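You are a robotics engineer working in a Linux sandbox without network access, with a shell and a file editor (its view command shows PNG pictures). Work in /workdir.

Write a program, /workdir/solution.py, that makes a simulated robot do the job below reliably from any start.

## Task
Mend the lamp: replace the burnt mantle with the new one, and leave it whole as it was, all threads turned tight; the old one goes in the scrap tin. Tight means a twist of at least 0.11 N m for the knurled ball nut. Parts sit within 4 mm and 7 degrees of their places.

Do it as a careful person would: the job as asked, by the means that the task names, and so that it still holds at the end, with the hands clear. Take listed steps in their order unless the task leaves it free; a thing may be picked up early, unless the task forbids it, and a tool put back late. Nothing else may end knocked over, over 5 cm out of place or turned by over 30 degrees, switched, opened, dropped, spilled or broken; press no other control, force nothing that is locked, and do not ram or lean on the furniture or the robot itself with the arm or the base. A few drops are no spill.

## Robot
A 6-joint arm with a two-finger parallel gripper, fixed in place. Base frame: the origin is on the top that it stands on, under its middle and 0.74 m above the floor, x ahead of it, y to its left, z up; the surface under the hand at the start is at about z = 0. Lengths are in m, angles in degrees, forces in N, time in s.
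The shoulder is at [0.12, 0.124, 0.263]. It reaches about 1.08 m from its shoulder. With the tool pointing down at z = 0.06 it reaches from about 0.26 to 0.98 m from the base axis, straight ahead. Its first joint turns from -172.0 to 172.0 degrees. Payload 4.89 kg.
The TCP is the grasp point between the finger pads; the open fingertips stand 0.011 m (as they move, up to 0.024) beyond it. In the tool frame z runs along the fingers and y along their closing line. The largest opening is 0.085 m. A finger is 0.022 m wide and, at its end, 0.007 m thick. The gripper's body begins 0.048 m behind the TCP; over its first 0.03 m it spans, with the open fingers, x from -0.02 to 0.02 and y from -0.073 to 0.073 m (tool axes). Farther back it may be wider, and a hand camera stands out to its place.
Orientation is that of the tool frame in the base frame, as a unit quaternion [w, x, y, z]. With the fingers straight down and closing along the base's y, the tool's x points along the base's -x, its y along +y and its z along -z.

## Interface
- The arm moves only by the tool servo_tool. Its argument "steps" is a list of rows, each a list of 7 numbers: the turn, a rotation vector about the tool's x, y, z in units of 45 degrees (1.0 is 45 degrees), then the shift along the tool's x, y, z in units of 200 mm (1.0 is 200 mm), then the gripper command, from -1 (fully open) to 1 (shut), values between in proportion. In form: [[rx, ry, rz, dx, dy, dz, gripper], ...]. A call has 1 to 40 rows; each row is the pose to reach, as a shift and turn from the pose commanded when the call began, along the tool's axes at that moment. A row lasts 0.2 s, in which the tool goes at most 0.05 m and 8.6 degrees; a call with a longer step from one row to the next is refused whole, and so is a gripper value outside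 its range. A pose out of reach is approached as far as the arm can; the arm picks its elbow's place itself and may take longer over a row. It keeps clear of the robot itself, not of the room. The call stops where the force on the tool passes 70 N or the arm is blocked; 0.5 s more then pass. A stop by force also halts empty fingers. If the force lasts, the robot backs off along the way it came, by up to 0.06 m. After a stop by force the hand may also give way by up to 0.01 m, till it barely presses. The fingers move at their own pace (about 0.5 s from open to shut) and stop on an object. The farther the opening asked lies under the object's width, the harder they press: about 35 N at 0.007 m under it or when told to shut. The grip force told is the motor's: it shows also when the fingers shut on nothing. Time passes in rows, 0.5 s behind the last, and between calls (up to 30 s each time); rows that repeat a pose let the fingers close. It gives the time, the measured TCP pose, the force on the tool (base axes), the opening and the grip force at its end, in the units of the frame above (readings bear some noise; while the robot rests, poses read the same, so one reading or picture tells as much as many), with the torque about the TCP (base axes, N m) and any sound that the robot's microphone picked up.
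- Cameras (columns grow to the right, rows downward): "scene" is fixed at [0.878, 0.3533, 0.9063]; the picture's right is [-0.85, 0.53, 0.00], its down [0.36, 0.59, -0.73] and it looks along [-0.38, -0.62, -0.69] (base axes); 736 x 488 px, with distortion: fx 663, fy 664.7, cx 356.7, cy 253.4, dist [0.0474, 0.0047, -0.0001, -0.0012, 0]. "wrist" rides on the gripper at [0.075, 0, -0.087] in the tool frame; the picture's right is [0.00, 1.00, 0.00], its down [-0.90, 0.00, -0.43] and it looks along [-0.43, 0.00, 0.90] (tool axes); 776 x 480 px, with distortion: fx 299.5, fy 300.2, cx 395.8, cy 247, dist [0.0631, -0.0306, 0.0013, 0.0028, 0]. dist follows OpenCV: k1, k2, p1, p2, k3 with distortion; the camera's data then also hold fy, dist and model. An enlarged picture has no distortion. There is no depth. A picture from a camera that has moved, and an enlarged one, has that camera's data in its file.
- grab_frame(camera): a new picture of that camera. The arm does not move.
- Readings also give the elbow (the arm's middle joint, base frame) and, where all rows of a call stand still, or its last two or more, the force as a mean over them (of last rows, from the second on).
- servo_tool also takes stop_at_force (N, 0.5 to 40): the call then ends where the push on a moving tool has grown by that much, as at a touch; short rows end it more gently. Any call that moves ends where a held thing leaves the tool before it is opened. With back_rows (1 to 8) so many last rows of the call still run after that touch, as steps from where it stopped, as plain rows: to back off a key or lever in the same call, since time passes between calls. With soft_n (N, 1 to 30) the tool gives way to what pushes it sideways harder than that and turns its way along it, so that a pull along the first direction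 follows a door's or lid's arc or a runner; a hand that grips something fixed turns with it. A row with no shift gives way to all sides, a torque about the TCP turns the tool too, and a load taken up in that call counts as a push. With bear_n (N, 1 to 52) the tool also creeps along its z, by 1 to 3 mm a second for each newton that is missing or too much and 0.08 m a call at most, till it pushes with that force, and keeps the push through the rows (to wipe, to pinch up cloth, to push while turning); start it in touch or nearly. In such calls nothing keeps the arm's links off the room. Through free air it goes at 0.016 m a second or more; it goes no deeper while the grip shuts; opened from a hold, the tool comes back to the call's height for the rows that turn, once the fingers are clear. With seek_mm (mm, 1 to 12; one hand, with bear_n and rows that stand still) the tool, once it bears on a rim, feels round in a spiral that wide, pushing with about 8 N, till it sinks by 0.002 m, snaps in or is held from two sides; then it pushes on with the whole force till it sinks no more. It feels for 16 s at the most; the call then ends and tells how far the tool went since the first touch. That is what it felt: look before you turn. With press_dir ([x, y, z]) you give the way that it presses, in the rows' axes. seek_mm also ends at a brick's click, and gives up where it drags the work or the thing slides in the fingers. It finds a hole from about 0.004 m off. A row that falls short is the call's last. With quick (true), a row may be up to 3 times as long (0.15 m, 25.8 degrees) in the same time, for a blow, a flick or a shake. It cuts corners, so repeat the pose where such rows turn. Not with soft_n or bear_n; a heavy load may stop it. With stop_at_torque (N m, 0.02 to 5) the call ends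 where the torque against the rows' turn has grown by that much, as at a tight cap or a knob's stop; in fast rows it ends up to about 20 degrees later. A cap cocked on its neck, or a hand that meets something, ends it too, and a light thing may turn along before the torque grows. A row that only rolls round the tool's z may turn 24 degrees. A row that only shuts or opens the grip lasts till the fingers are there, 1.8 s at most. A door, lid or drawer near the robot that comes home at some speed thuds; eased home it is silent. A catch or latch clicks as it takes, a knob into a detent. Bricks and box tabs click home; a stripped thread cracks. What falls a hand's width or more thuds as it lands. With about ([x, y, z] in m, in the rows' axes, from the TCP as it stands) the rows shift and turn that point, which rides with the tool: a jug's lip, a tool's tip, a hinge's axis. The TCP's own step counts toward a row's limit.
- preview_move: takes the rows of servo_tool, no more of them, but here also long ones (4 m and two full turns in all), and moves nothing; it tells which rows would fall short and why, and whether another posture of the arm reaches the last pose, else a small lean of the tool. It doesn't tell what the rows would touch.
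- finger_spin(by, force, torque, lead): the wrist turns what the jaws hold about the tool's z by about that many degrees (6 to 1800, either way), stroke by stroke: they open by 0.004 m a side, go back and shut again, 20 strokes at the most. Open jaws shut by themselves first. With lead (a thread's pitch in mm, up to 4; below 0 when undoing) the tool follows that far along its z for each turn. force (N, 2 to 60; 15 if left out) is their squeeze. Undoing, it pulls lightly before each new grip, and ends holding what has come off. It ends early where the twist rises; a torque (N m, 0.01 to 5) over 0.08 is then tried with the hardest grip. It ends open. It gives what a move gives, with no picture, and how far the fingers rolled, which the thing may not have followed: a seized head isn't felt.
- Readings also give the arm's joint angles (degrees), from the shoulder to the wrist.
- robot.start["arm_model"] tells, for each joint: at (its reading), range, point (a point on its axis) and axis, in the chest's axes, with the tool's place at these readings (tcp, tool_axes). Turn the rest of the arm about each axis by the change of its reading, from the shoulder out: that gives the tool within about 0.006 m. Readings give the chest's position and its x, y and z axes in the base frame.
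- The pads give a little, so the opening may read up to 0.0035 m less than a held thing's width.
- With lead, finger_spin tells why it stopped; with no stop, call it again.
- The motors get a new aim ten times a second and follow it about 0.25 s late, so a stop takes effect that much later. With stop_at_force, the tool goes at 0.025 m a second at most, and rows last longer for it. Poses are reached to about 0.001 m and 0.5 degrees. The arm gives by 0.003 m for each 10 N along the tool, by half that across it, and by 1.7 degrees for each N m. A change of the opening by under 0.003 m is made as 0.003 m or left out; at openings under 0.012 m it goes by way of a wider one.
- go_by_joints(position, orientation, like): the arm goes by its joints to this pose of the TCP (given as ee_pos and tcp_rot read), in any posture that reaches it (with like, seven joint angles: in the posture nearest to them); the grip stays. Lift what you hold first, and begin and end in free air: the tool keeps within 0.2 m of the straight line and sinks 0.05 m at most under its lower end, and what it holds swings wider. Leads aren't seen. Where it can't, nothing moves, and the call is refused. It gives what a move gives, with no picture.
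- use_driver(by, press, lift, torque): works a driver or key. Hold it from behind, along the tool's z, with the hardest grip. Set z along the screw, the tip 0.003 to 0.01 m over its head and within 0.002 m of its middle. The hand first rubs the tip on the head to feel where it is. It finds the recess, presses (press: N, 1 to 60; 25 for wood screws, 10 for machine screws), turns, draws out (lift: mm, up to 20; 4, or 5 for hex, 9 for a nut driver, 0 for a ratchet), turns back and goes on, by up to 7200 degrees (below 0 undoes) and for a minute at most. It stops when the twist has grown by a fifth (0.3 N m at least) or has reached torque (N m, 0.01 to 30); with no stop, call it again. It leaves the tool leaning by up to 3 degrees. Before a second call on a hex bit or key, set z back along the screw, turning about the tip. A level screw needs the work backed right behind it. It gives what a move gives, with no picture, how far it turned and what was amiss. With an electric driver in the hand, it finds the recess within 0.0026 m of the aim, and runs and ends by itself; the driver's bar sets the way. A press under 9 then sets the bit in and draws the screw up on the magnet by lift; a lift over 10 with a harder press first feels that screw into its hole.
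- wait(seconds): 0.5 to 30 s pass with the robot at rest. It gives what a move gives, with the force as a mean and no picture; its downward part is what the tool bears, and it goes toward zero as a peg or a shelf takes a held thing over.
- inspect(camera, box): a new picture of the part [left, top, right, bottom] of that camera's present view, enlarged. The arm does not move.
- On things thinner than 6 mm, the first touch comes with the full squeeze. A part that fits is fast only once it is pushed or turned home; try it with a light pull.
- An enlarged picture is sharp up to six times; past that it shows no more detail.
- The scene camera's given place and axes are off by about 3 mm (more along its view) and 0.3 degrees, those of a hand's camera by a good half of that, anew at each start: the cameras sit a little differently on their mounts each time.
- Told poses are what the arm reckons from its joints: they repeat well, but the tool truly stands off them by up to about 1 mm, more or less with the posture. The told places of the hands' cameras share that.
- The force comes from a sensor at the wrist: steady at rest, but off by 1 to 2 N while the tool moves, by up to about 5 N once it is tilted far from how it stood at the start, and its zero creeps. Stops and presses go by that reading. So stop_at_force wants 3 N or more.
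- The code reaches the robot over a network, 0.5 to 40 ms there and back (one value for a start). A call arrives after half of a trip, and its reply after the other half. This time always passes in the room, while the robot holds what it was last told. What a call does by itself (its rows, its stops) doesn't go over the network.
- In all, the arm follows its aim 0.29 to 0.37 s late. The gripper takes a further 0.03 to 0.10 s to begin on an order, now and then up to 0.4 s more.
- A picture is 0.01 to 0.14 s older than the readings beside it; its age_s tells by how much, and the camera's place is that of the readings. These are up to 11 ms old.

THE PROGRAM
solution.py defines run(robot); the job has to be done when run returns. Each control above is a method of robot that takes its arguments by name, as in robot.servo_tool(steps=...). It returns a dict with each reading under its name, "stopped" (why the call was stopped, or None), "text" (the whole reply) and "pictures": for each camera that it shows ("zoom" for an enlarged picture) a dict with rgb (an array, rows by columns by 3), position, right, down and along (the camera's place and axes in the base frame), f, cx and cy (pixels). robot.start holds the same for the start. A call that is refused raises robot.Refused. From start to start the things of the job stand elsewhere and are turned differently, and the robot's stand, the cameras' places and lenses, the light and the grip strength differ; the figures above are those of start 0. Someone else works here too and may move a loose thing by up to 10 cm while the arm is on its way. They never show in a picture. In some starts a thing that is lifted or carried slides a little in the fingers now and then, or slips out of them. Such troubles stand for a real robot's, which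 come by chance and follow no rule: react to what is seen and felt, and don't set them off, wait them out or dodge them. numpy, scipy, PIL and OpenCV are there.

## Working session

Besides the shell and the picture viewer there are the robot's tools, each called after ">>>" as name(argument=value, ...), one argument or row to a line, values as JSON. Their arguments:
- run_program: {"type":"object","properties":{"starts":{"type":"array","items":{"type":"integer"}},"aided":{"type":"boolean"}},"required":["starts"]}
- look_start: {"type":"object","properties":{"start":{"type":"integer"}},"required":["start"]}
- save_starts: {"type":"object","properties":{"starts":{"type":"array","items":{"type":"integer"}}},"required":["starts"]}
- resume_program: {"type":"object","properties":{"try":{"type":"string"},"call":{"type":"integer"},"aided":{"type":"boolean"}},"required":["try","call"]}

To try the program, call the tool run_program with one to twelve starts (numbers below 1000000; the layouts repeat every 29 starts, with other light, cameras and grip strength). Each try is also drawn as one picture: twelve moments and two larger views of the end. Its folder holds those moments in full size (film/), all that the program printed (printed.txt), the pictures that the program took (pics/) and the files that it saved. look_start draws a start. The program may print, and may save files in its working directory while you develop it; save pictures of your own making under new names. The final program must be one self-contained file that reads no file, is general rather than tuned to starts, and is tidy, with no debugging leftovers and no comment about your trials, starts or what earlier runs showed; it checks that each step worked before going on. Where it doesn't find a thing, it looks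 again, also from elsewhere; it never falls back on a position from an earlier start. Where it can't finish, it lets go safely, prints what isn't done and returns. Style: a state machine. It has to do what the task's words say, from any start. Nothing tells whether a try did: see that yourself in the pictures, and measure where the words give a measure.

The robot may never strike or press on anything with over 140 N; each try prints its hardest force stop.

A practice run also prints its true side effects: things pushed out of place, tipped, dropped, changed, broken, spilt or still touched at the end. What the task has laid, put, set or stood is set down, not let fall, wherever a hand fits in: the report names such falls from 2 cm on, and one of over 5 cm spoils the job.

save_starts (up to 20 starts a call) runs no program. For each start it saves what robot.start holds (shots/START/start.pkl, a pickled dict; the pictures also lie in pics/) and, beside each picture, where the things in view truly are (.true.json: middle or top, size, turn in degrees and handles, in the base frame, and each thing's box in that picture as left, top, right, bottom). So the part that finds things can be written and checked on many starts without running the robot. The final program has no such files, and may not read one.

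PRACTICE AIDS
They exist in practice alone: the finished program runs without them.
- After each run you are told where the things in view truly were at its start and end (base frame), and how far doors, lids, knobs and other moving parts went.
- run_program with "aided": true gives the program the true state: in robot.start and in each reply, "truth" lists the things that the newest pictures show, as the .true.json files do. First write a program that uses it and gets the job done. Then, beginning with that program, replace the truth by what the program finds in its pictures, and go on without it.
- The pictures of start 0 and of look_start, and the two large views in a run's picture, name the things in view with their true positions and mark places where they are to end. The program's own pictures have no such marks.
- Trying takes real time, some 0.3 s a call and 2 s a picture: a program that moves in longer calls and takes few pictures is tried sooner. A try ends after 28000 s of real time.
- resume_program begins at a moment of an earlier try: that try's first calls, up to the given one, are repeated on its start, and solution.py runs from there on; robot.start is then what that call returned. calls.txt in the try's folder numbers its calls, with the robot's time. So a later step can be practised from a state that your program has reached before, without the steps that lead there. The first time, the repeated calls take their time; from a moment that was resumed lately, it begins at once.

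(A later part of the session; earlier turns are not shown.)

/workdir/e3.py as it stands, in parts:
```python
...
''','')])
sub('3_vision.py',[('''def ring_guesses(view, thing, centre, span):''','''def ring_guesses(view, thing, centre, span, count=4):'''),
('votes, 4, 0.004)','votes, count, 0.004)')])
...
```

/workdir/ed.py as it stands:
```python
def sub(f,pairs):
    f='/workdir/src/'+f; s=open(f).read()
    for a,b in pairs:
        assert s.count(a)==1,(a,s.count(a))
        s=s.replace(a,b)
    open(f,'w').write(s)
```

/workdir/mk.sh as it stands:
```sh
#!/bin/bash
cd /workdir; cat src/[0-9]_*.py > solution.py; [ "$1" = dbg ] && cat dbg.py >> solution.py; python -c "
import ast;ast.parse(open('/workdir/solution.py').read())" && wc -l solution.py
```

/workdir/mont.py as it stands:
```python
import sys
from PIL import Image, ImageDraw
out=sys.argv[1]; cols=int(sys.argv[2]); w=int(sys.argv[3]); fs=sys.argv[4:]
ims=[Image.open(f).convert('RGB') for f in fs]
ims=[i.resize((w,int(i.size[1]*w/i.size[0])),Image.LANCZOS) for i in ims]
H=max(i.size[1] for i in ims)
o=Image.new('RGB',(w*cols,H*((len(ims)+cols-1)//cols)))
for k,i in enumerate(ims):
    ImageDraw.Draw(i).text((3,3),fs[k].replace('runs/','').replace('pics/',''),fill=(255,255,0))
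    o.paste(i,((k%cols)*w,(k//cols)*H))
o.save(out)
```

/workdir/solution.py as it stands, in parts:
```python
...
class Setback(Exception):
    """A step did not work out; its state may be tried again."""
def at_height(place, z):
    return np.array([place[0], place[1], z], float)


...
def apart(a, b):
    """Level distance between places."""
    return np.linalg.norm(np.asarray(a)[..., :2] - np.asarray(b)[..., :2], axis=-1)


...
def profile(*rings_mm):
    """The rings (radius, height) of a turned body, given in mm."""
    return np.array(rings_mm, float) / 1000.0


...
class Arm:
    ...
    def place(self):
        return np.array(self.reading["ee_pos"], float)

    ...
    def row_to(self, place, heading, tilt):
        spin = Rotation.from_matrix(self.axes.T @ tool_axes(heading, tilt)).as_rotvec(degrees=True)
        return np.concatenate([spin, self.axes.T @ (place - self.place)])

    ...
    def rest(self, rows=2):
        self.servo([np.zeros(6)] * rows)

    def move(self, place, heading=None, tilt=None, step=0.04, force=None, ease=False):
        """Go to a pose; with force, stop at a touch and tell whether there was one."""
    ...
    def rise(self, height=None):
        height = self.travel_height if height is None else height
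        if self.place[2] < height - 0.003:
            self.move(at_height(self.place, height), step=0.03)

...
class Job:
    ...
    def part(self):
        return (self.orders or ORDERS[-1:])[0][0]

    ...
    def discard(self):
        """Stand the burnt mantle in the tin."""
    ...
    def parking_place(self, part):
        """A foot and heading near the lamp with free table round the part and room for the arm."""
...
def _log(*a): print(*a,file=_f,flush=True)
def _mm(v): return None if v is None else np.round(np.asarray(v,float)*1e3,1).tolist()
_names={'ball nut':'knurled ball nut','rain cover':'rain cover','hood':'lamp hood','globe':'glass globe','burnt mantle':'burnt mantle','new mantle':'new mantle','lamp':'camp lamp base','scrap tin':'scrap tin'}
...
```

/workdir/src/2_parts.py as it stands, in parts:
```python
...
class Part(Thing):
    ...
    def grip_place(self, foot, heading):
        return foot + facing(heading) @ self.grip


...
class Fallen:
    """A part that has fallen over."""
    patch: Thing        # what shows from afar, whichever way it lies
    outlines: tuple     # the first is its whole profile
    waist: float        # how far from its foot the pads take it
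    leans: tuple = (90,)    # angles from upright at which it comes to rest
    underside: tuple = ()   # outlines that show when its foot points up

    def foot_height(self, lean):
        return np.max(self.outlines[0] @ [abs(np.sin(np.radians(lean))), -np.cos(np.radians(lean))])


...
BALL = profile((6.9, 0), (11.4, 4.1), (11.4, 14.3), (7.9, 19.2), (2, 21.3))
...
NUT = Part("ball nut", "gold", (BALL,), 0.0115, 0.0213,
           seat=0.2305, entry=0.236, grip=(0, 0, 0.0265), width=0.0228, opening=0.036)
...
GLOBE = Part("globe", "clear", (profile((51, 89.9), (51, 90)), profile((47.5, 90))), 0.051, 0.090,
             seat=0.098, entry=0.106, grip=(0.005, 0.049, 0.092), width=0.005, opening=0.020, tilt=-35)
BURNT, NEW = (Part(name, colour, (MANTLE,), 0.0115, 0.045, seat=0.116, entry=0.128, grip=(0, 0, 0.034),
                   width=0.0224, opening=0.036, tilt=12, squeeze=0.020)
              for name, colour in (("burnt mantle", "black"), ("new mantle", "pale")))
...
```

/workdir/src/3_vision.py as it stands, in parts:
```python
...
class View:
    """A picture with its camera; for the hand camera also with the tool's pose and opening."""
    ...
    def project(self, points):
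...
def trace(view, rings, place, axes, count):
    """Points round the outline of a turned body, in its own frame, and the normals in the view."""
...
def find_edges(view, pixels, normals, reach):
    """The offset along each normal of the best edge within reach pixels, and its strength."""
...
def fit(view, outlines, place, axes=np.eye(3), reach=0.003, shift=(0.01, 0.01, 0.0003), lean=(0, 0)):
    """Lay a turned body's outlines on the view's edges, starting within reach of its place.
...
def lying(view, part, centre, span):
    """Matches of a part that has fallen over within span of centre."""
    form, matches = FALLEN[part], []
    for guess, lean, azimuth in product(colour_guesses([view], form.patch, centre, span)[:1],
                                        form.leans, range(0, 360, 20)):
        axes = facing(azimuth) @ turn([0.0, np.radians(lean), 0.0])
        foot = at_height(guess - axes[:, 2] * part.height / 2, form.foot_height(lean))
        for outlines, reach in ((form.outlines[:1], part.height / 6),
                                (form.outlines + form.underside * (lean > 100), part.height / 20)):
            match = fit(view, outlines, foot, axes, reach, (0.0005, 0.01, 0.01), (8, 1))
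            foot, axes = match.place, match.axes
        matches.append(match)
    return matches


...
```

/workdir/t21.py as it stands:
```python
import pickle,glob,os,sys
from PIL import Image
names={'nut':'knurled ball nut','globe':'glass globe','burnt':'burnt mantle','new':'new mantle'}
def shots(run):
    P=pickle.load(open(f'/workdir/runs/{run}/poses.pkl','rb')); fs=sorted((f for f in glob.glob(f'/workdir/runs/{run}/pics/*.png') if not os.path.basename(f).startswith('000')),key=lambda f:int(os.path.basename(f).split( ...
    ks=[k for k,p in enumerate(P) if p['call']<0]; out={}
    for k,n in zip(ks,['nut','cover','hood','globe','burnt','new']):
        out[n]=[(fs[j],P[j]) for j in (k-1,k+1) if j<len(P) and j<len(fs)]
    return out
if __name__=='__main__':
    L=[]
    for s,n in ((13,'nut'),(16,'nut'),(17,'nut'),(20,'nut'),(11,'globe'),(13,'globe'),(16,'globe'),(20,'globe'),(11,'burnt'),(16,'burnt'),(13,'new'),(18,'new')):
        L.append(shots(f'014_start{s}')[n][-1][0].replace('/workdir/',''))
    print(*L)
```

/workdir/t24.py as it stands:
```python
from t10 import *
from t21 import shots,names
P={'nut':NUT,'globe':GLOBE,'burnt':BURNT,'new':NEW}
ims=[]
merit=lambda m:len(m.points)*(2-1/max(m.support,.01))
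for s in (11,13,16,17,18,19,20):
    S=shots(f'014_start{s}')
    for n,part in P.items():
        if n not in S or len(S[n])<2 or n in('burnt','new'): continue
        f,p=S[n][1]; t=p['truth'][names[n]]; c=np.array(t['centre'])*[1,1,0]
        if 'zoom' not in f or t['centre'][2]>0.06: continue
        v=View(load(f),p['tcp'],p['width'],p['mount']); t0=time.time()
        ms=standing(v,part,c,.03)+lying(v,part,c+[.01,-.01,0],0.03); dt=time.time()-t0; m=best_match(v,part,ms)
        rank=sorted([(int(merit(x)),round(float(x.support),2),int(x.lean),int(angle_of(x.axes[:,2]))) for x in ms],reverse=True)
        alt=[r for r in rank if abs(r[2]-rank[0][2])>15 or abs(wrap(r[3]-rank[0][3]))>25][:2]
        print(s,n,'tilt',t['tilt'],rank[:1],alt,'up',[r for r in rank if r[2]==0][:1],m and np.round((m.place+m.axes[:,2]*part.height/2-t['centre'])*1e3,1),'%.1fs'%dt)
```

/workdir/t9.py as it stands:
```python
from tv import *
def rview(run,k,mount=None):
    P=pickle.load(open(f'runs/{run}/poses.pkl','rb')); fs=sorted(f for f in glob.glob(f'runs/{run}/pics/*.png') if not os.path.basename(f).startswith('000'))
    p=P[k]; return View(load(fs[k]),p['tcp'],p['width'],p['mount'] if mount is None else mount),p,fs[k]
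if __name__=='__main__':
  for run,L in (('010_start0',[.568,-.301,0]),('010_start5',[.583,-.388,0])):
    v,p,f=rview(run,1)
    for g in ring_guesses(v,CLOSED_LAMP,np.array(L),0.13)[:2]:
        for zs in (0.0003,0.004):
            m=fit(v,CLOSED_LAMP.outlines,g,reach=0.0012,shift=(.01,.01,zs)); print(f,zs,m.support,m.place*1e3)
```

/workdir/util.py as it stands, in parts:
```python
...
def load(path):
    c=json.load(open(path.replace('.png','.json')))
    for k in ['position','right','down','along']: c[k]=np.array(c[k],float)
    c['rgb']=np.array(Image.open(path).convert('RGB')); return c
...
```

View /tmp/m.png

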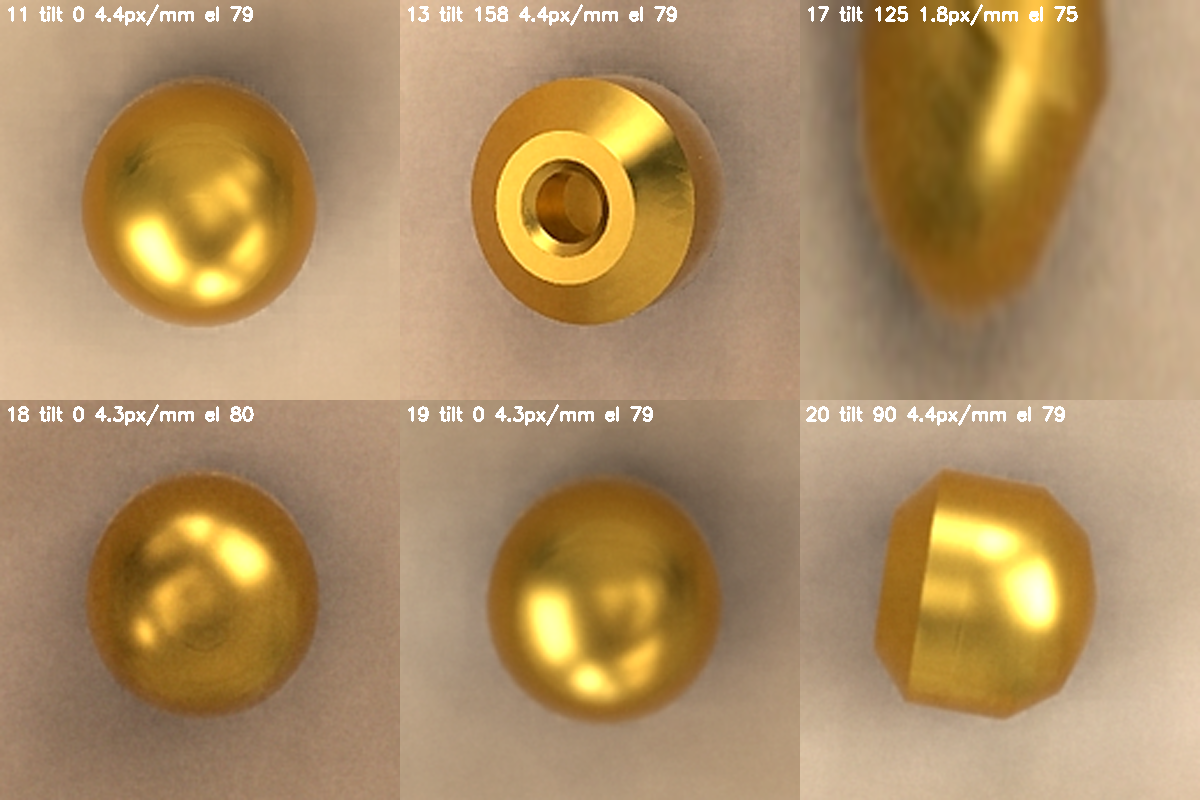

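```bash
cd /workdir; cat > t27.py <<'E'
from t10 import *
from t21 import shots,names
for s in (11,18,19):
    f,p=shots(f'014_start{s}')['nut'][1]; t=p['truth'][names['nut']]; c=np.array(t['centre'])*[1,1,0]
    v=View(load(f),p['tcp'],p['width'],p['mount'])
    m=fit(v,(BALL,),c,reach=0.003)
    pts,n=trace(v,BALL,m.place,m.axes,40); px=v.project(m.place+pts)
    sg=np.sign(((px-px.mean(0))*n).sum(1))
    off,st=find_edges(v,px,n,4)
    print(s,m.support,m.place*1e3,t['centre'],t['foot_top_z'],t.get('size')); print(' off',np.round(off*sg,1)); print(' st',np.round(st,0))
E
OMP_NUM_THREADS=1 timeout 500 python t27.py; diff <(grep -n BALL src_013/2_parts.py) <(grep -n BALL src/2_parts.py); grep -n "NUT = " src_013/2_parts.py
```

```text
11 0.9083333333333333 [ 476.35 -137.92   -0.05] [0.476, -0.138, 0.011] [0.0, 0.021] [0.023, 0.023, 0.021]
 off [-0.1 -0.  -0.1  0.   0.   0.  -0.  -0.1 -0.4 -0.5 -0.4 -0.4 -0.3 -0.5 -0.3 -0.2  0.   0.2  0.2  0.1  0.1  0.3 -0.1 -1.  -1.6 -2.2 -2.5 -0.3 -0.1 -0.3 -0.2
 -0.5 -2.7 -2.  -2.1 -1.7 -1.1 -0.3 -0.2  0.1]
 st [17. 21. 24. 26. 25. 23. 26. 24. 22. 23. 19. 20. 18. 17. 18. 17. 21. 20. 17. 17. 17. 18. 18. 19. 16. 14. 12.  8.  7.  7.  8.  7.  8.  9. 14. 17. 14. 13. 13.
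 16.]
18 0.75 [ 224.22 -362.47   -0.03] [0.224, -0.363, 0.011] [0.0, 0.021] [0.023, 0.023, 0.021]
 off [-0.3 -0.1  0.1  0.  -0.1  0.2  0.3  0.3 -0.4 -0.4 -0.3 -0.5 -0.3 -0.1  0.7  0.  -0.1 -0.1  0.1  0.1 -0.1  0.  -0.3 -1.  -1.5 -2.2 -2.7 -2.4 -3.  -3.1 -3.1
 -3.1 -2.7 -2.5 -2.1 -1.7 -0.5 -0.1 -0.1 -0.3]
 st [14. 15. 14. 13. 15. 13. 11. 11. 11. 10.  9.  9.  8.  8.  9. 11. 12. 12. 10. 10. 13. 13. 16. 18. 18. 19. 15. 12. 12. 14. 17. 15. 14. 15. 15. 15. 13. 14. 16.
 13.]
19 0.7083333333333334 [552.77  12.01  -0.05] [0.553, 0.012, 0.011] [0.0, 0.021] [0.023, 0.023, 0.021]
 off [-0.5 -0.4 -0.2 -0.1  0.   0.3  0.2 -0.1 -0.5 -0.4 -0.2 -0.   0.1  0.   0.1 -0.2 -0.  -0.1 -0.2 -0.2 -0.4 -0.4 -0.7 -1.6 -2.4 -2.5 -3.4 -3.6 -3.8 -4.  -3.9
 -3.9 -3.4 -2.9 -2.6 -2.1 -1.4 -0.4 -0.3 -0.1]
 st [10. 11. 11. 13. 13. 13. 14. 14. 12. 13. 13. 15. 13. 16. 16. 16. 17. 17. 18. 18. 19. 17. 18. 16. 15. 11. 10.  9.  7.  8.  6.  7.  7.  8.  9.  9. 10. 10. 10.
 10.]
1,2c1,3
< 32:BALL = profile((9, 0), (9, 2), (11.4, 4.5), (11.5, 14), (8.4, 19.3), (4, 21.3))
< 35:NUT = Part("ball nut", "gold", (BALL,), 0.0115, 0.0213,
---
> 45:BALL = profile((6.9, 0), (11.4, 4.1), (11.4, 14.3), (7.9, 19.2), (2, 21.3))
> 48:NUT = Part("ball nut", "gold", (BALL,), 0.0115, 0.0213,
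> 60:    NUT: Fallen(NUT, (BALL,), 0.010, (41, 90, 126, 158, 180), (BALL[:1], profile((4.1, 0)))),
35:NUT = Part("ball nut", "gold", (BALL,), 0.0115, 0.0213,
```

```bash
cd /workdir; for r in runs/013_start*; do echo $r $(grep -B1 "on table ball nut" $r/log.txt | grep match | cut -c18-80); done; for r in runs/013_start{1,2,3,4}; do grep "match ball nut" $r/log.txt | cut -c1-150; echo; done
```

```text
runs/013_start1 [(0.81, 0.97)]
runs/013_start10
runs/013_start14 [(0.82, 0.97)]
runs/013_start2 [(0.86, 0.97)]
runs/013_start22 [(0.72, 1.0)]
runs/013_start3 [(0.79, 1.0)]
runs/013_start4 [(0.74, 0.97)]
runs/013_start5 [(0.85, 0.97)]
runs/013_start6 [(0.84, 0.97)]
runs/013_start7 [(0.83, 1.0)]
runs/013_start8 [(0.83, 0.97)]
runs/013_start9 [(0.74, 1.0)]
  match ball nut [(0.94, 0.97), (0.94, 0.97), (0.47, 0.9)]
  match ball nut [(1.0, 0.93)]
  match ball nut [(0.81, 0.97)]
  match ball nut [(0.85, 0.95), (0.85, 0.95), (0.85, 0.95)]

  match ball nut [(1.0, 0.95), (1.0, 0.95), (1.0, 0.95)]
  match ball nut [(1.0, 1.0)]
  match ball nut [(0.86, 0.97)]
  match ball nut [(0.94, 0.93), (0.93, 0.93), (0.94, 0.93)]

  match ball nut [(0.97, 1.0), (0.97, 1.0), (0.97, 1.0)]
  match ball nut [(1.0, 1.0)]
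  match ball nut [(0.79, 1.0)]
  match ball nut [(0.96, 0.95), (0.96, 0.95), (0.96, 0.95)]

  match ball nut [(0.91, 0.97), (0.91, 0.97), (0.91, 0.97)]
  match ball nut [(1.0, 0.95)]
  match ball nut [(0.74, 0.97)]
  match ball nut [(0.89, 0.95), (0.85, 0.95), (0.82, 0.95)]
```

```bash
cd /workdir; python - <<'E'
from ed import sub
sub('2_parts.py',[("""    underside: tuple = ()   # outlines that show when its foot points up
""","""    underside: tuple = ()   # outlines that show when its foot points up
    least: float = 0.6      # support that a match needs
"""),("(BALL[:1], profile((4.1, 0)))),","(BALL[:1], profile((4.1, 0))), 0.83),")])
sub('3_vision.py',[("""        matches.append(match)
    return matches
""","""        matches.append(match)
    return [match for match in matches if match.support > form.least]
""")])
E
cat > exp_slip.py <<'E'

# ---- practice only: let some parts fall once during their carry; the program has to recover
_rng=np.random.default_rng(); _todo={NUT,GLOBE,BURNT,NEW}
def _dropper(name):
    f=getattr(Job,name)
    def g(s):
        arm=s.arm; part=arm.hold.part
        if part not in _todo: return f(s)
        _todo.discard(part)
        foot,heading=s.parking_place(part)
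        arm.rise(); place=at_height(part.grip_place(foot,heading),arm.place[2])
        arm.move(place-(place-arm.place)/np.linalg.norm(place-arm.place)*0.03,heading,arm.tilt,ease=False)
        steps=arm.steps([arm.row_to(arm.place+(place-arm.place)*k/4,heading,arm.tilt) for k in (1,2,3,4,4,4)])
        keep=arm.opening; arm.opening=part.width+0.005
        for r in steps[1:]: r[6]=arm.steps([np.zeros(6)])[0][6]
        arm.opening=keep
        arm.reading=s.robot.servo_tool(steps=steps)
        s.robot.grab_frame(camera='scene'); _poses.append(dict(call=-_N[0],truth=dict(_truth),tcp=None,width=0,mount=arm.mount,hold=None))
        t=_truth[_names[part.name]]; c=np.array(t['centre'])
        msg=('DROP',part.name,'over',_mm(foot),'ends',t['centre'],'moved %.3f'%apart(c,foot),'tilt',t['tilt']); print(*msg); _log(*msg)
        arm.rest(4)
        raise Setback('still held?')
    setattr(Job,name,g)
for _n in ('park','discard','seat'): _dropper(_n)
E
OMP_NUM_THREADS=1 timeout 500 python t24.py | grep nut; ./mk.sh dbg; cat exp_slip.py >> solution.py
```

```text
11 nut tilt 0 [(98, 0.91, 0, 0)] [(90, 0.88, 41, -175), (82, 0.84, 41, 45)] up [(98, 0.91, 0, 0)] [ 0.3  0.1 -0.4] 2.8s
13 nut tilt 158 [(298, 0.91, 158, -80)] [(105, 0.94, 41, 113), (99, 0.92, 41, 106)] up [(62, 0.76, 0, 0)] [ 0.5 -0.1  0.8] 2.8s
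16 nut tilt 180 [] [] up [] None 0.1s
17 nut tilt 125 [(61, 1.0, 0, 0)] [(58, 0.98, 41, -54), (56, 0.97, 41, -56)] up [(61, 1.0, 0, 0)] [-1.7 -0.7 -1.4] 2.5s
18 nut tilt 0 [(60, 0.75, 0, 0)] [] up [(60, 0.75, 0, 0)] [ 0.2  0.5 -0.4] 1.6s
19 nut tilt 0 [(50, 0.71, 0, 0)] [] up [(50, 0.71, 0, 0)] [-0.2  0.  -0.4] 2.1s
20 nut tilt 90 [(120, 1.0, 90, -19)] [(53, 0.72, 0, 0)] up [(53, 0.72, 0, 0)] [-1.4  0.1 -1.4] 1.6s
1540 solution.py
```

```bash
cd /workdir; python - <<'E'
from ed import sub
sub('2_parts.py',[("(41, 90, 126, 158, 180)","(90, 126, 158, 180)")])
E
python - <<'E'
from t21 import *
L=[]
for s in (16,17):
    S=shots(f'014_start{s}')['nut']; print([ (f[-16:],p['truth']['knurled ball nut']['centre']) for f,p in S]); L+=[f.replace('/workdir/','') for f,p in S]
import os; os.system('python mont.py /tmp/m.png 2 640 '+' '.join(L))
E
grep DROP runs/014_start16/printed.txt runs/014_start17/printed.txt | head -3
```

```text
[('cs/072_wrist.png', [0.185, -0.016, 0.011]), ('ics/077_zoom.png', [0.185, -0.016, 0.011])]
[('cs/071_wrist.png', [0.51, -0.207, 0.012]), ('ics/081_zoom.png', [0.51, -0.207, 0.012])]
runs/014_start16/printed.txt:DROP ball nut over [514.4, -52.7, 0.0] ends [0.185, -0.016, 0.011] moved 0.331 tilt 180 yaw -60.0 [0.0, 0.021] []
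runs/014_start16/printed.txt:DROP rain cover over [514.4, -32.7, 0.0] ends [0.52, -0.04, 0.008] moved 0.009 tilt 0 yaw 177.0 [0.0, 0.017] []
runs/014_start16/printed.txt:DROP hood over [694.4, 87.3, 0.0] ends [0.691, 0.105, 0.017] moved 0.018 tilt 0 yaw 174.0 [0.0, 0.033] []
```

View /tmp/m.png

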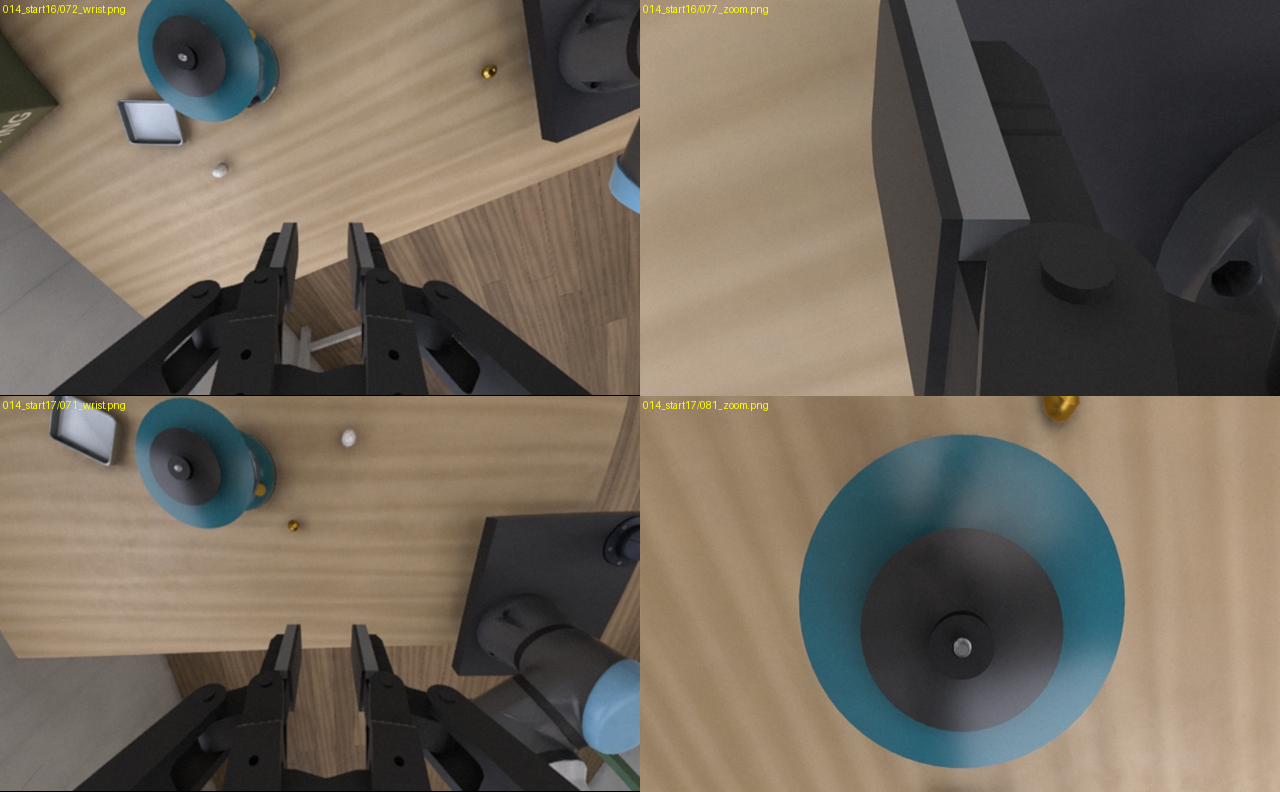

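```bash
cd /workdir; ./mk.sh dbg; cat exp_slip.py >> solution.py
```

```text
1540 solution.py
```

>>> run_program(
  starts=[15,16,17,18,19,20,23,24],
  aided=true,
)

```text
start 15: the program ran to its end; ended at 579 s after 275 calls; force stops 0; side effects: none; picture: runs/015_start15/film.png
truly, at the start (base frame, m): camp lamp base middle [0.512, -0.257, 0.118], turned 135.0 degrees; white mantle middle [0.528, -0.274, 0.139], turned 135.0 degrees; new mantle middle [0.299, -0.216, 0.023], turned 150.0 degrees; glass globe middle [0.512, -0.257, 0.143], turned 135.0 degrees; lamp hood middle [0.512, -0.257, 0.198], turned 135.0 degrees; rain cover middle [0.512, -0.257, 0.222], turned 135.0 degrees; knurled ball nut middle [0.512, -0.257, 0.242], turned 135.0 degrees; burnt mantle middle [0.495, -0.24, 0.139], turned 135.0 degrees; mantle scrap top [0.704, -0.227, 0.004], turned 144.0 degrees
truly, at the end (base frame, m): camp lamp base middle [0.512, -0.257, 0.118], turned 135.0 degrees; white mantle middle [0.529, -0.274, 0.139], turned 135.0 degrees; new mantle middle [0.299, -0.216, 0.023], turned 150.0 degrees; glass globe middle [0.675, -0.323, 0.05], turned 4.0 degrees; lamp hood middle [0.771, -0.017, 0.017], turned 131.0 degrees; rain cover middle [0.591, 0.042, 0.008], turned 134.0 degrees; knurled ball nut middle [0.493, -0.077, 0.011], turned -63.0 degrees; burnt mantle middle [0.495, -0.24, 0.139], turned 135.0 degrees; mantle scrap top [0.708, -0.22, 0.004], turned 148.0 degrees; scrap tin middle [0.708, -0.22, 0.011], turned 148.0 degrees
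DROP ball nut over [491.3, -57.5, 0.0] ends [0.493, -0.077, 0.011] moved 0.020 tilt 0
PARK, ball nut: it left the fingers
The ball nut is set aside.
The rain cover is set aside.
The hood is set aside.
DROP globe over [591.3, -457.5, 0.0] ends [0.675, -0.323, 0.05] moved 0.158 tilt 90
PARK, globe: it left the fingers
RIGHT, globe: something is in the hand's way
RIGHT, globe: something is in the hand's way
RIGHT, globe: something is in the hand's way
RIGHT, globe: something is in the hand's way
RIGHT, globe: something is in the hand's way
RIGHT, globe: something is in the hand's way
RIGHT, globe: something is in the hand's way
RIGHT, globe: something is in the hand's way
Not done: the globe is not set aside.
Not done: the burnt mantle is not put in the scrap tin.
Not done: the new mantle is not fitted to the lamp.
Not done: the globe is not fitted to the lamp.
Not done: the hood is not fitted to the lamp.
Not done: the rain cover is not fitted to the lamp.
Not done: the ball nut is not fitted to the lamp.

start 16: the program ran to its end; ended at 620 s after 330 calls; force stops 0; side effects: mantle burnt was dropped, not set down; picture: runs/015_start16/film.png
truly, at the start (base frame, m): camp lamp base middle [0.593, -0.232, 0.118], turned -177.0 degrees; white mantle middle [0.617, -0.231, 0.139], turned -177.0 degrees; new mantle middle [0.749, -0.092, 0.023], turned -46.0 degrees; glass globe middle [0.593, -0.232, 0.143], turned -177.0 degrees; lamp hood middle [0.593, -0.232, 0.198], turned -177.0 degrees; rain cover middle [0.593, -0.232, 0.222], turned -177.0 degrees; knurled ball nut middle [0.593, -0.232, 0.242], turned -177.0 degrees; burnt mantle middle [0.569, -0.233, 0.139], turned -177.0 degrees; mantle scrap top [0.811, -0.233, 0.004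], turned 152.0 degrees; camp lamp leaflet middle [0.216, -0.39, 0.133], turned 173.0 degrees
truly, at the end (base frame, m): camp lamp base middle [0.593, -0.232, 0.118], turned -177.0 degrees; white mantle middle [0.617, -0.231, 0.139], turned -177.0 degrees; new mantle middle [0.749, -0.092, 0.023], turned -46.0 degrees; glass globe middle [0.552, -0.453, 0.045], turned 72.0 degrees; lamp hood middle [0.453, 0.128, 0.017], turned -172.0 degrees; rain cover middle [0.633, 0.047, 0.008], turned -173.0 degrees; knurled ball nut middle [0.521, -0.068, 0.011], turned -129.0 degrees; burnt mantle middle [0.571, -0.155, 0.011], turned 91.0 degrees; mantle scrap top [0.811, -0.233, 0.004], turned 152.0 degrees; scrap tin middle [0.811, -0.233, 0.011], turned 152.0 degrees
DROP ball nut over [514.3, -52.6, 0.0] ends [0.521, -0.069, 0.011] moved 0.018 tilt 0
PARK, ball nut: it left the fingers
The ball nut is set aside.
The rain cover is set aside.
The hood is set aside.
DROP globe over [394.3, -172.6, 0.0] ends [0.389, -0.068, 0.051] moved 0.105 tilt 90
PARK, globe: it left the fingers
The globe is set aside.
DROP burnt mantle over [434.3, -152.6, 0.0] ends [0.571, -0.155, 0.011] moved 0.137 tilt 89
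DISCARD, burnt mantle: it left the fingers
RIGHT, burnt mantle: something is in the hand's way
RIGHT, burnt mantle: something is in the hand's way
RIGHT, burnt mantle: something is in the hand's way
RIGHT, burnt mantle: something is in the hand's way
RIGHT, burnt mantle: something is in the hand's way
RIGHT, burnt mantle: something is in the hand's way
RIGHT, burnt mantle: something is in the hand's way
RIGHT, burnt mantle: something is in the hand's way
Not done: the burnt mantle is not put in the scrap tin.
Not done: the new mantle is not fitted to the lamp.
Not done: the globe is not fitted to the lamp.
Not done: the hood is not fitted to the lamp.
Not done: the rain cover is not fitted to the lamp.
Not done: the ball nut is not fitted to the lamp.

start 17: the program ran to its end; ended at 570 s after 294 calls; force stops 0; side effects: none; picture: runs/015_start17/film.png
truly, at the start (base frame, m): camp lamp base middle [0.602, -0.307, 0.118], turned 126.0 degrees; white mantle middle [0.616, -0.326, 0.139], turned 126.0 degrees; new mantle middle [0.396, -0.352, 0.023], turned 125.0 degrees; glass globe middle [0.602, -0.307, 0.143], turned 126.0 degrees; lamp hood middle [0.602, -0.307, 0.198], turned 126.0 degrees; rain cover middle [0.602, -0.307, 0.222], turned 126.0 degrees; knurled ball nut middle [0.602, -0.307, 0.242], turned 126.0 degrees; burnt mantle middle [0.587, -0.287, 0.139], turned 126.0 degrees; mantle scrap top [0.863, -0.386, 0.004], turned 150.0 degrees
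truly, at the end (base frame, m): camp lamp base middle [0.602, -0.306, 0.118], turned 126.0 degrees; white mantle middle [0.616, -0.326, 0.139], turned 126.0 degrees; new mantle middle [0.301, -0.286, 0.011], turned -121.0 degrees; glass globe middle [0.478, -0.368, 0.051], turned -35.0 degrees; lamp hood middle [0.482, -0.026, 0.017], turned 127.0 degrees; rain cover middle [0.621, -0.087, 0.008], turned 127.0 degrees; knurled ball nut middle [0.481, -0.167, 0.011], turned -114.0 degrees; burnt mantle middle [0.587, -0.287, 0.139], turned 126.0 degrees; mantle scrap top [0.863, -0.386, 0.004], turned 150.0 degrees
DROP ball nut over [441.5, -187.1, 0.0] ends [0.399, -0.163, 0.012] moved 0.049 tilt 90
PARK, ball nut: it left the fingers
The ball nut is set aside.
The rain cover is set aside.
The hood is set aside.
DROP globe over [521.5, -527.1, 0.0] ends [0.375, -0.297, 0.051] moved 0.273 tilt 90
PARK, globe: it left the fingers
RIGHT, globe: something is in the hand's way
RIGHT, globe: something is in the hand's way
RIGHT, globe: something is in the hand's way
RIGHT, globe: something is in the hand's way
RIGHT, globe: something is in the hand's way
RIGHT, globe: something is in the hand's way
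RIGHT, globe: something is in the hand's way
RIGHT, globe: something is in the hand's way
Not done: the globe is not set aside.
Not done: the burnt mantle is not put in the scrap tin.
Not done: the new mantle is not fitted to the lamp.
Not done: the globe is not fitted to the lamp.
Not done: the hood is not fitted to the lamp.
Not done: the rain cover is not fitted to the lamp.
Not done: the ball nut is not fitted to the lamp.

start 18: the program ran to its end; ended at 1653 s after 857 calls; force stops 0; side effects: mantle burnt was dropped, not set down; picture: runs/015_start18/film.png
truly, at the start (base frame, m): camp lamp base middle [0.643, -0.148, 0.118], turned -157.0 degrees; white mantle middle [0.665, -0.139, 0.139], turned -157.0 degrees; new mantle middle [0.301, -0.195, 0.023], turned 157.0 degrees; glass globe middle [0.643, -0.148, 0.143], turned -157.0 degrees; lamp hood middle [0.643, -0.148, 0.198], turned -157.0 degrees; rain cover middle [0.643, -0.148, 0.222], turned -157.0 degrees; knurled ball nut middle [0.643, -0.148, 0.242], turned -157.0 degrees; burnt mantle middle [0.621, -0.158, 0.139], turned -157.0 degrees; mantle scrap top [0.812, -0.353, 0.004], turned 161.0 degrees
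truly, at the end (base frame, m): camp lamp base middle [0.643, -0.148, 0.118], turned -156.0 degrees; white mantle middle [0.665, -0.138, 0.139], turned -156.0 degrees; new mantle middle [0.293, -0.302, 0.011], turned 176.0 degrees; glass globe middle [0.743, 0.032, 0.045], turned -54.0 degrees; lamp hood middle [0.603, -0.429, 0.017], turned -157.0 degrees; rain cover middle [0.503, 0.012, 0.008], turned -157.0 degrees; knurled ball nut middle [0.515, -0.276, 0.011], turned -77.0 degrees; burnt mantle middle [0.446, 0.024, 0.011], turned -175.0 degrees; mantle scrap top [0.812, -0.353, 0.004], turned 161.0 degrees; scrap tin middle [0.812, -0.353, 0.011], turned 161.0 degrees
DROP ball nut over [502.4, -288.0, 0.0] ends [0.515, -0.276, 0.011] moved 0.017 tilt 0
PARK, ball nut: it left the fingers
The ball nut is set aside.
The rain cover is set aside.
The hood is set aside.
DROP globe over [442.4, -148.0, 0.0] ends [0.333, -0.127, 0.051] moved 0.111 tilt 90
PARK, globe: it left the fingers
The globe is set aside.
DROP burnt mantle over [462.4, -148.0, 0.0] ends [0.446, 0.024, 0.011] moved 0.173 tilt 89
DISCARD, burnt mantle: it left the fingers
LOCATE, burnt mantle: it is nowhere to be seen
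LOCATE, burnt mantle: it is nowhere to be seen
LOCATE, burnt mantle: it is nowhere to be seen
LOCATE, burnt mantle: it is nowhere to be seen
LOCATE, burnt mantle: it is nowhere to be seen
LOCATE, burnt mantle: it is nowhere to be seen
LOCATE, burnt mantle: it is nowhere to be seen
LOCATE, burnt mantle: it is nowhere to be seen
LOCATE, burnt mantle: it is nowhere to be seen
LOCATE, burnt mantle: it is nowhere to be seen
LOCATE, burnt mantle: it is nowhere to be seen
LOCATE, burnt mantle: it is nowhere to be seen
LOCATE, burnt mantle: it is nowhere to be seen
Not done: the burnt mantle is not put in the scrap tin.
Not done: the new mantle is not fitted to the lamp.
Not done: the globe is not fitted to the lamp.
Not done: the hood is not fitted to the lamp.
Not done: the rain cover is not fitted to the lamp.
Not done: the ball nut is not fitted to the lamp.

start 19: the program ran to its end; ended at 856 s after 460 calls; force stops 0; side effects: none; picture: runs/015_start19/film.png
truly, at the start (base frame, m): camp lamp base middle [0.678, -0.152, 0.118], turned 136.0 degrees; white mantle middle [0.695, -0.169, 0.139], turned 136.0 degrees; new mantle middle [0.456, -0.089, 0.023], turned -113.0 degrees; glass globe middle [0.678, -0.152, 0.143], turned 136.0 degrees; lamp hood middle [0.678, -0.152, 0.198], turned 136.0 degrees; rain cover middle [0.678, -0.152, 0.222], turned 136.0 degrees; knurled ball nut middle [0.678, -0.152, 0.242], turned 136.0 degrees; burnt mantle middle [0.66, -0.135, 0.139], turned 136.0 degrees; mantle scrap top [0.882, -0.134, 0.004], turned -147.0 degrees
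truly, at the end (base frame, m): camp lamp base middle [0.678, -0.152, 0.118], turned 135.0 degrees; white mantle middle [0.695, -0.168, 0.139], turned 135.0 degrees; new mantle middle [0.662, -0.135, 0.139], turned 165.0 degrees; glass globe middle [0.678, -0.152, 0.143], turned -136.0 degrees; lamp hood middle [0.679, -0.152, 0.198], turned 140.0 degrees; rain cover middle [0.679, -0.152, 0.222], turned 140.0 degrees; knurled ball nut middle [0.678, -0.152, 0.242], turned 1.0 degrees; burnt mantle middle [0.883, -0.13, 0.027], turned -89.0 degrees; mantle scrap top [0.882, -0.134, 0.004], turned -147.0 degrees; scrap tin middle [0.882, -0.134, 0.011], turned -147.0 degrees
DROP ball nut over [557.9, 7.9, 0.0] ends [0.569, -0.005, 0.011] moved 0.017 tilt 0
PARK, ball nut: it left the fingers
The ball nut is set aside.
The rain cover is set aside.
The hood is set aside.
DROP globe over [617.9, -392.1, 0.0] ends [0.502, -0.242, 0.05] moved 0.190 tilt 90
PARK, globe: it left the fingers
The globe is set aside.
DROP burnt mantle over [737.9, 7.9, 0.0] ends [0.729, -0.008, 0.023] moved 0.018 tilt 0
DISCARD, burnt mantle: it left the fingers
The burnt mantle is put in the scrap tin.
DROP new mantle over [497.9, -132.1, 0.0] ends [0.483, -0.118, 0.023] moved 0.021 tilt 0
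SEAT, new mantle: it left the fingers
The new mantle is fitted to the lamp.
The globe is fitted to the lamp.
The hood is fitted to the lamp.
The rain cover is fitted to the lamp.
The ball nut is fitted to the lamp.
The lamp is mended and the burnt mantle is in the scrap tin.

start 20: the program ran to its end; ended at 1090 s after 549 calls; force stops 0; side effects: none; picture: runs/015_start20/film.png
truly, at the start (base frame, m): camp lamp base middle [0.501, -0.319, 0.118], turned -177.0 degrees; new mantle middle [0.432, -0.115, 0.023], turned -155.0 degrees; glass globe middle [0.501, -0.319, 0.143], turned -177.0 degrees; lamp hood middle [0.501, -0.319, 0.198], turned -177.0 degrees; rain cover middle [0.501, -0.319, 0.222], turned -177.0 degrees; knurled ball nut middle [0.501, -0.319, 0.242], turned -177.0 degrees; burnt mantle middle [0.477, -0.32, 0.139], turned -177.0 degrees; mantle scrap top [0.645, -0.266, 0.004], turned 88.0 degrees
truly, at the end (base frame, m): camp lamp base middle [0.501, -0.319, 0.118], turned -177.0 degrees; new mantle middle [0.477, -0.321, 0.139], turned -79.0 degrees; glass globe middle [0.5, -0.319, 0.143], turned -168.0 degrees; lamp hood middle [0.501, -0.32, 0.198], turned -178.0 degrees; rain cover middle [0.501, -0.32, 0.222], turned 178.0 degrees; knurled ball nut middle [0.501, -0.319, 0.242], turned 46.0 degrees; burnt mantle middle [0.647, -0.279, 0.027], turned -117.0 degrees; mantle scrap top [0.646, -0.287, 0.004], turned 94.0 degrees; scrap tin middle [0.646, -0.287, 0.011], turned 94.0 degrees
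DROP ball nut over [560.5, -58.4, 0.0] ends [0.783, -0.239, 0.012] moved 0.287 tilt 90
PARK, ball nut: it left the fingers
The ball nut is set aside.
PICK, rain cover: it left the fingers
The rain cover is set aside.
The hood is set aside.
DROP globe over [540.5, -538.4, 0.0] ends [0.545, -0.526, 0.045] moved 0.013 tilt 0
PARK, globe: it left the fingers
The globe is set aside.
DROP burnt mantle over [360.5, -218.4, 0.0] ends [0.192, -0.239, 0.011] moved 0.170 tilt 89
DISCARD, burnt mantle: it left the fingers
PICK, burnt mantle: the jaws did not close on the burnt mantle
The burnt mantle is put in the scrap tin.
DROP new mantle over [680.5, 81.6, 0.0] ends [0.516, -0.038, 0.011] moved 0.203 tilt 91
SEAT, new mantle: it left the fingers
The new mantle is fitted to the lamp.
The globe is fitted to the lamp.
The hood is fitted to the lamp.
The rain cover is fitted to the lamp.
The ball nut is fitted to the lamp.
The lamp is mended and the burnt mantle is in the scrap tin.

start 23: the program ran to its end; ended at 410 s after 241 calls; force stops 0; side effects: camp lantern globe is still touched; picture: runs/015_start23/film.png
truly, at the start (base frame, m): camp lamp base middle [0.533, -0.355, 0.118], turned -135.0 degrees; white mantle middle [0.55, -0.338, 0.139], turned -135.0 degrees; new mantle middle [0.38, -0.292, 0.023], turned 22.0 degrees; glass globe middle [0.533, -0.355, 0.143], turned -135.0 degrees; lamp hood middle [0.533, -0.355, 0.198], turned -135.0 degrees; rain cover middle [0.533, -0.355, 0.222], turned -135.0 degrees; knurled ball nut middle [0.533, -0.355, 0.242], turned -135.0 degrees; burnt mantle middle [0.516, -0.372, 0.139], turned -135.0 degrees; mantle scrap top [0.79, -0.316, 0.004], turned -175.0 degrees
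truly, at the end (base frame, m): camp lamp base middle [0.533, -0.355, 0.118], turned -135.0 degrees; white mantle middle [0.55, -0.338, 0.139], turned -135.0 degrees; new mantle middle [0.38, -0.292, 0.023], turned 22.0 degrees; glass globe middle [0.144, -0.274, 0.05], turned -28.0 degrees; lamp hood middle [0.473, -0.034, 0.017], turned -135.0 degrees; rain cover middle [0.713, -0.075, 0.008], turned -136.0 degrees; knurled ball nut middle [0.569, -0.156, 0.011], turned -17.0 degrees; burnt mantle middle [0.516, -0.371, 0.139], turned -135.0 degrees; mantle scrap top [0.79, -0.316, 0.004], turned -175.0 degrees; camp lamp leaflet middle [0.147, -0.568, 0.133], turned 178.0 degrees
DROP ball nut over [573.3, -134.4, 0.0] ends [0.569, -0.156, 0.011] moved 0.022 tilt 0
PARK, ball nut: it left the fingers
The ball nut is set aside.
The rain cover is set aside.
The hood is set aside.
DROP globe over [473.3, -574.4, 0.0] ends [0.293, -0.366, 0.051] moved 0.276 tilt 90
PARK, globe: it left the fingers
RIGHT, globe: the arm has no room to get at it
RIGHT, globe: the arm has no room to get at it
RIGHT, globe: the arm has no room to get at it
RIGHT, globe: the arm has no room to get at it
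RIGHT, globe: the arm has no room to get at it
RIGHT, globe: the arm has no room to get at it
RIGHT, globe: the arm has no room to get at it
RIGHT, globe: the arm has no room to get at it
Not done: the globe is not set aside.
Not done: the burnt mantle is not put in the scrap tin.
Not done: the new mantle is not fitted to the lamp.
Not done: the globe is not fitted to the lamp.
Not done: the hood is not fitted to the lamp.
Not done: the rain cover is not fitted to the lamp.
Not done: the ball nut is not fitted to the lamp.

start 24: the program ran to its end; ended at 582 s after 218 calls; force stops 0; side effects: none; picture: runs/015_start24/film.png
truly, at the start (base frame, m): camp lamp base middle [0.683, -0.394, 0.118], turned 169.0 degrees; white mantle middle [0.706, -0.398, 0.139], turned 169.0 degrees; new mantle middle [0.529, -0.307, 0.023], turned -52.0 degrees; glass globe middle [0.683, -0.394, 0.143], turned 169.0 degrees; lamp hood middle [0.683, -0.394, 0.198], turned 169.0 degrees; rain cover middle [0.683, -0.394, 0.222], turned 169.0 degrees; knurled ball nut middle [0.683, -0.394, 0.242], turned 169.0 degrees; burnt mantle middle [0.659, -0.389, 0.139], turned 169.0 degrees; mantle scrap top [0.832, -0.178, 0.004], turned 159.0 degrees
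truly, at the end (base frame, m): camp lamp base middle [0.683, -0.393, 0.118], turned 169.0 degrees; white mantle middle [0.707, -0.398, 0.139], turned 169.0 degrees; new mantle middle [0.529, -0.307, 0.023], turned -52.0 degrees; glass globe middle [1.045, -0.298, 0.045], turned -148.0 degrees; lamp hood middle [0.664, -0.033, 0.017], turned 168.0 degrees; rain cover middle [0.52, -0.13, 0.008], turned 170.0 degrees; knurled ball nut middle [0.648, -0.211, 0.011], turned -11.0 degrees; burnt mantle middle [0.66, -0.388, 0.139], turned 169.0 degrees; mantle scrap top [0.832, -0.178, 0.004], turned 159.0 degrees; scrap tin middle [0.832, -0.178, 0.011], turned 159.0 degrees
DROP ball nut over [643.2, -193.1, 0.0] ends [0.648, -0.211, 0.011] moved 0.019 tilt 0
PARK, ball nut: it left the fingers
The ball nut is set aside.
The rain cover is set aside.
The hood is set aside.
DROP globe over [383.2, -293.1, 0.0] ends [0.404, -0.148, 0.051] moved 0.147 tilt 90
PARK, globe: it left the fingers
PARK, globe: something is in its way there
PARK, globe: something is in its way there
PARK, globe: something is in its way there
PARK, globe: something is in its way there
PARK, globe: something is in its way there
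PARK, globe: something is in its way there
PARK, globe: something is in its way there
PARK, globe: something is in its way there
PARK, globe: something is in its way there
PARK, globe: something is in its way there
PARK, globe: something is in its way there
PARK, globe: something is in its way there
GIVE_UP, globe: something is in its way there
Not done: the globe is not set aside.
Not done: the burnt mantle is not put in the scrap tin.
Not done: the new mantle is not fitted to the lamp.
Not done: the globe is not fitted to the lamp.
Not done: the hood is not fitted to the lamp.
Not done: the rain cover is not fitted to the lamp.
Not done: the ball nut is not fitted to the lamp.
```

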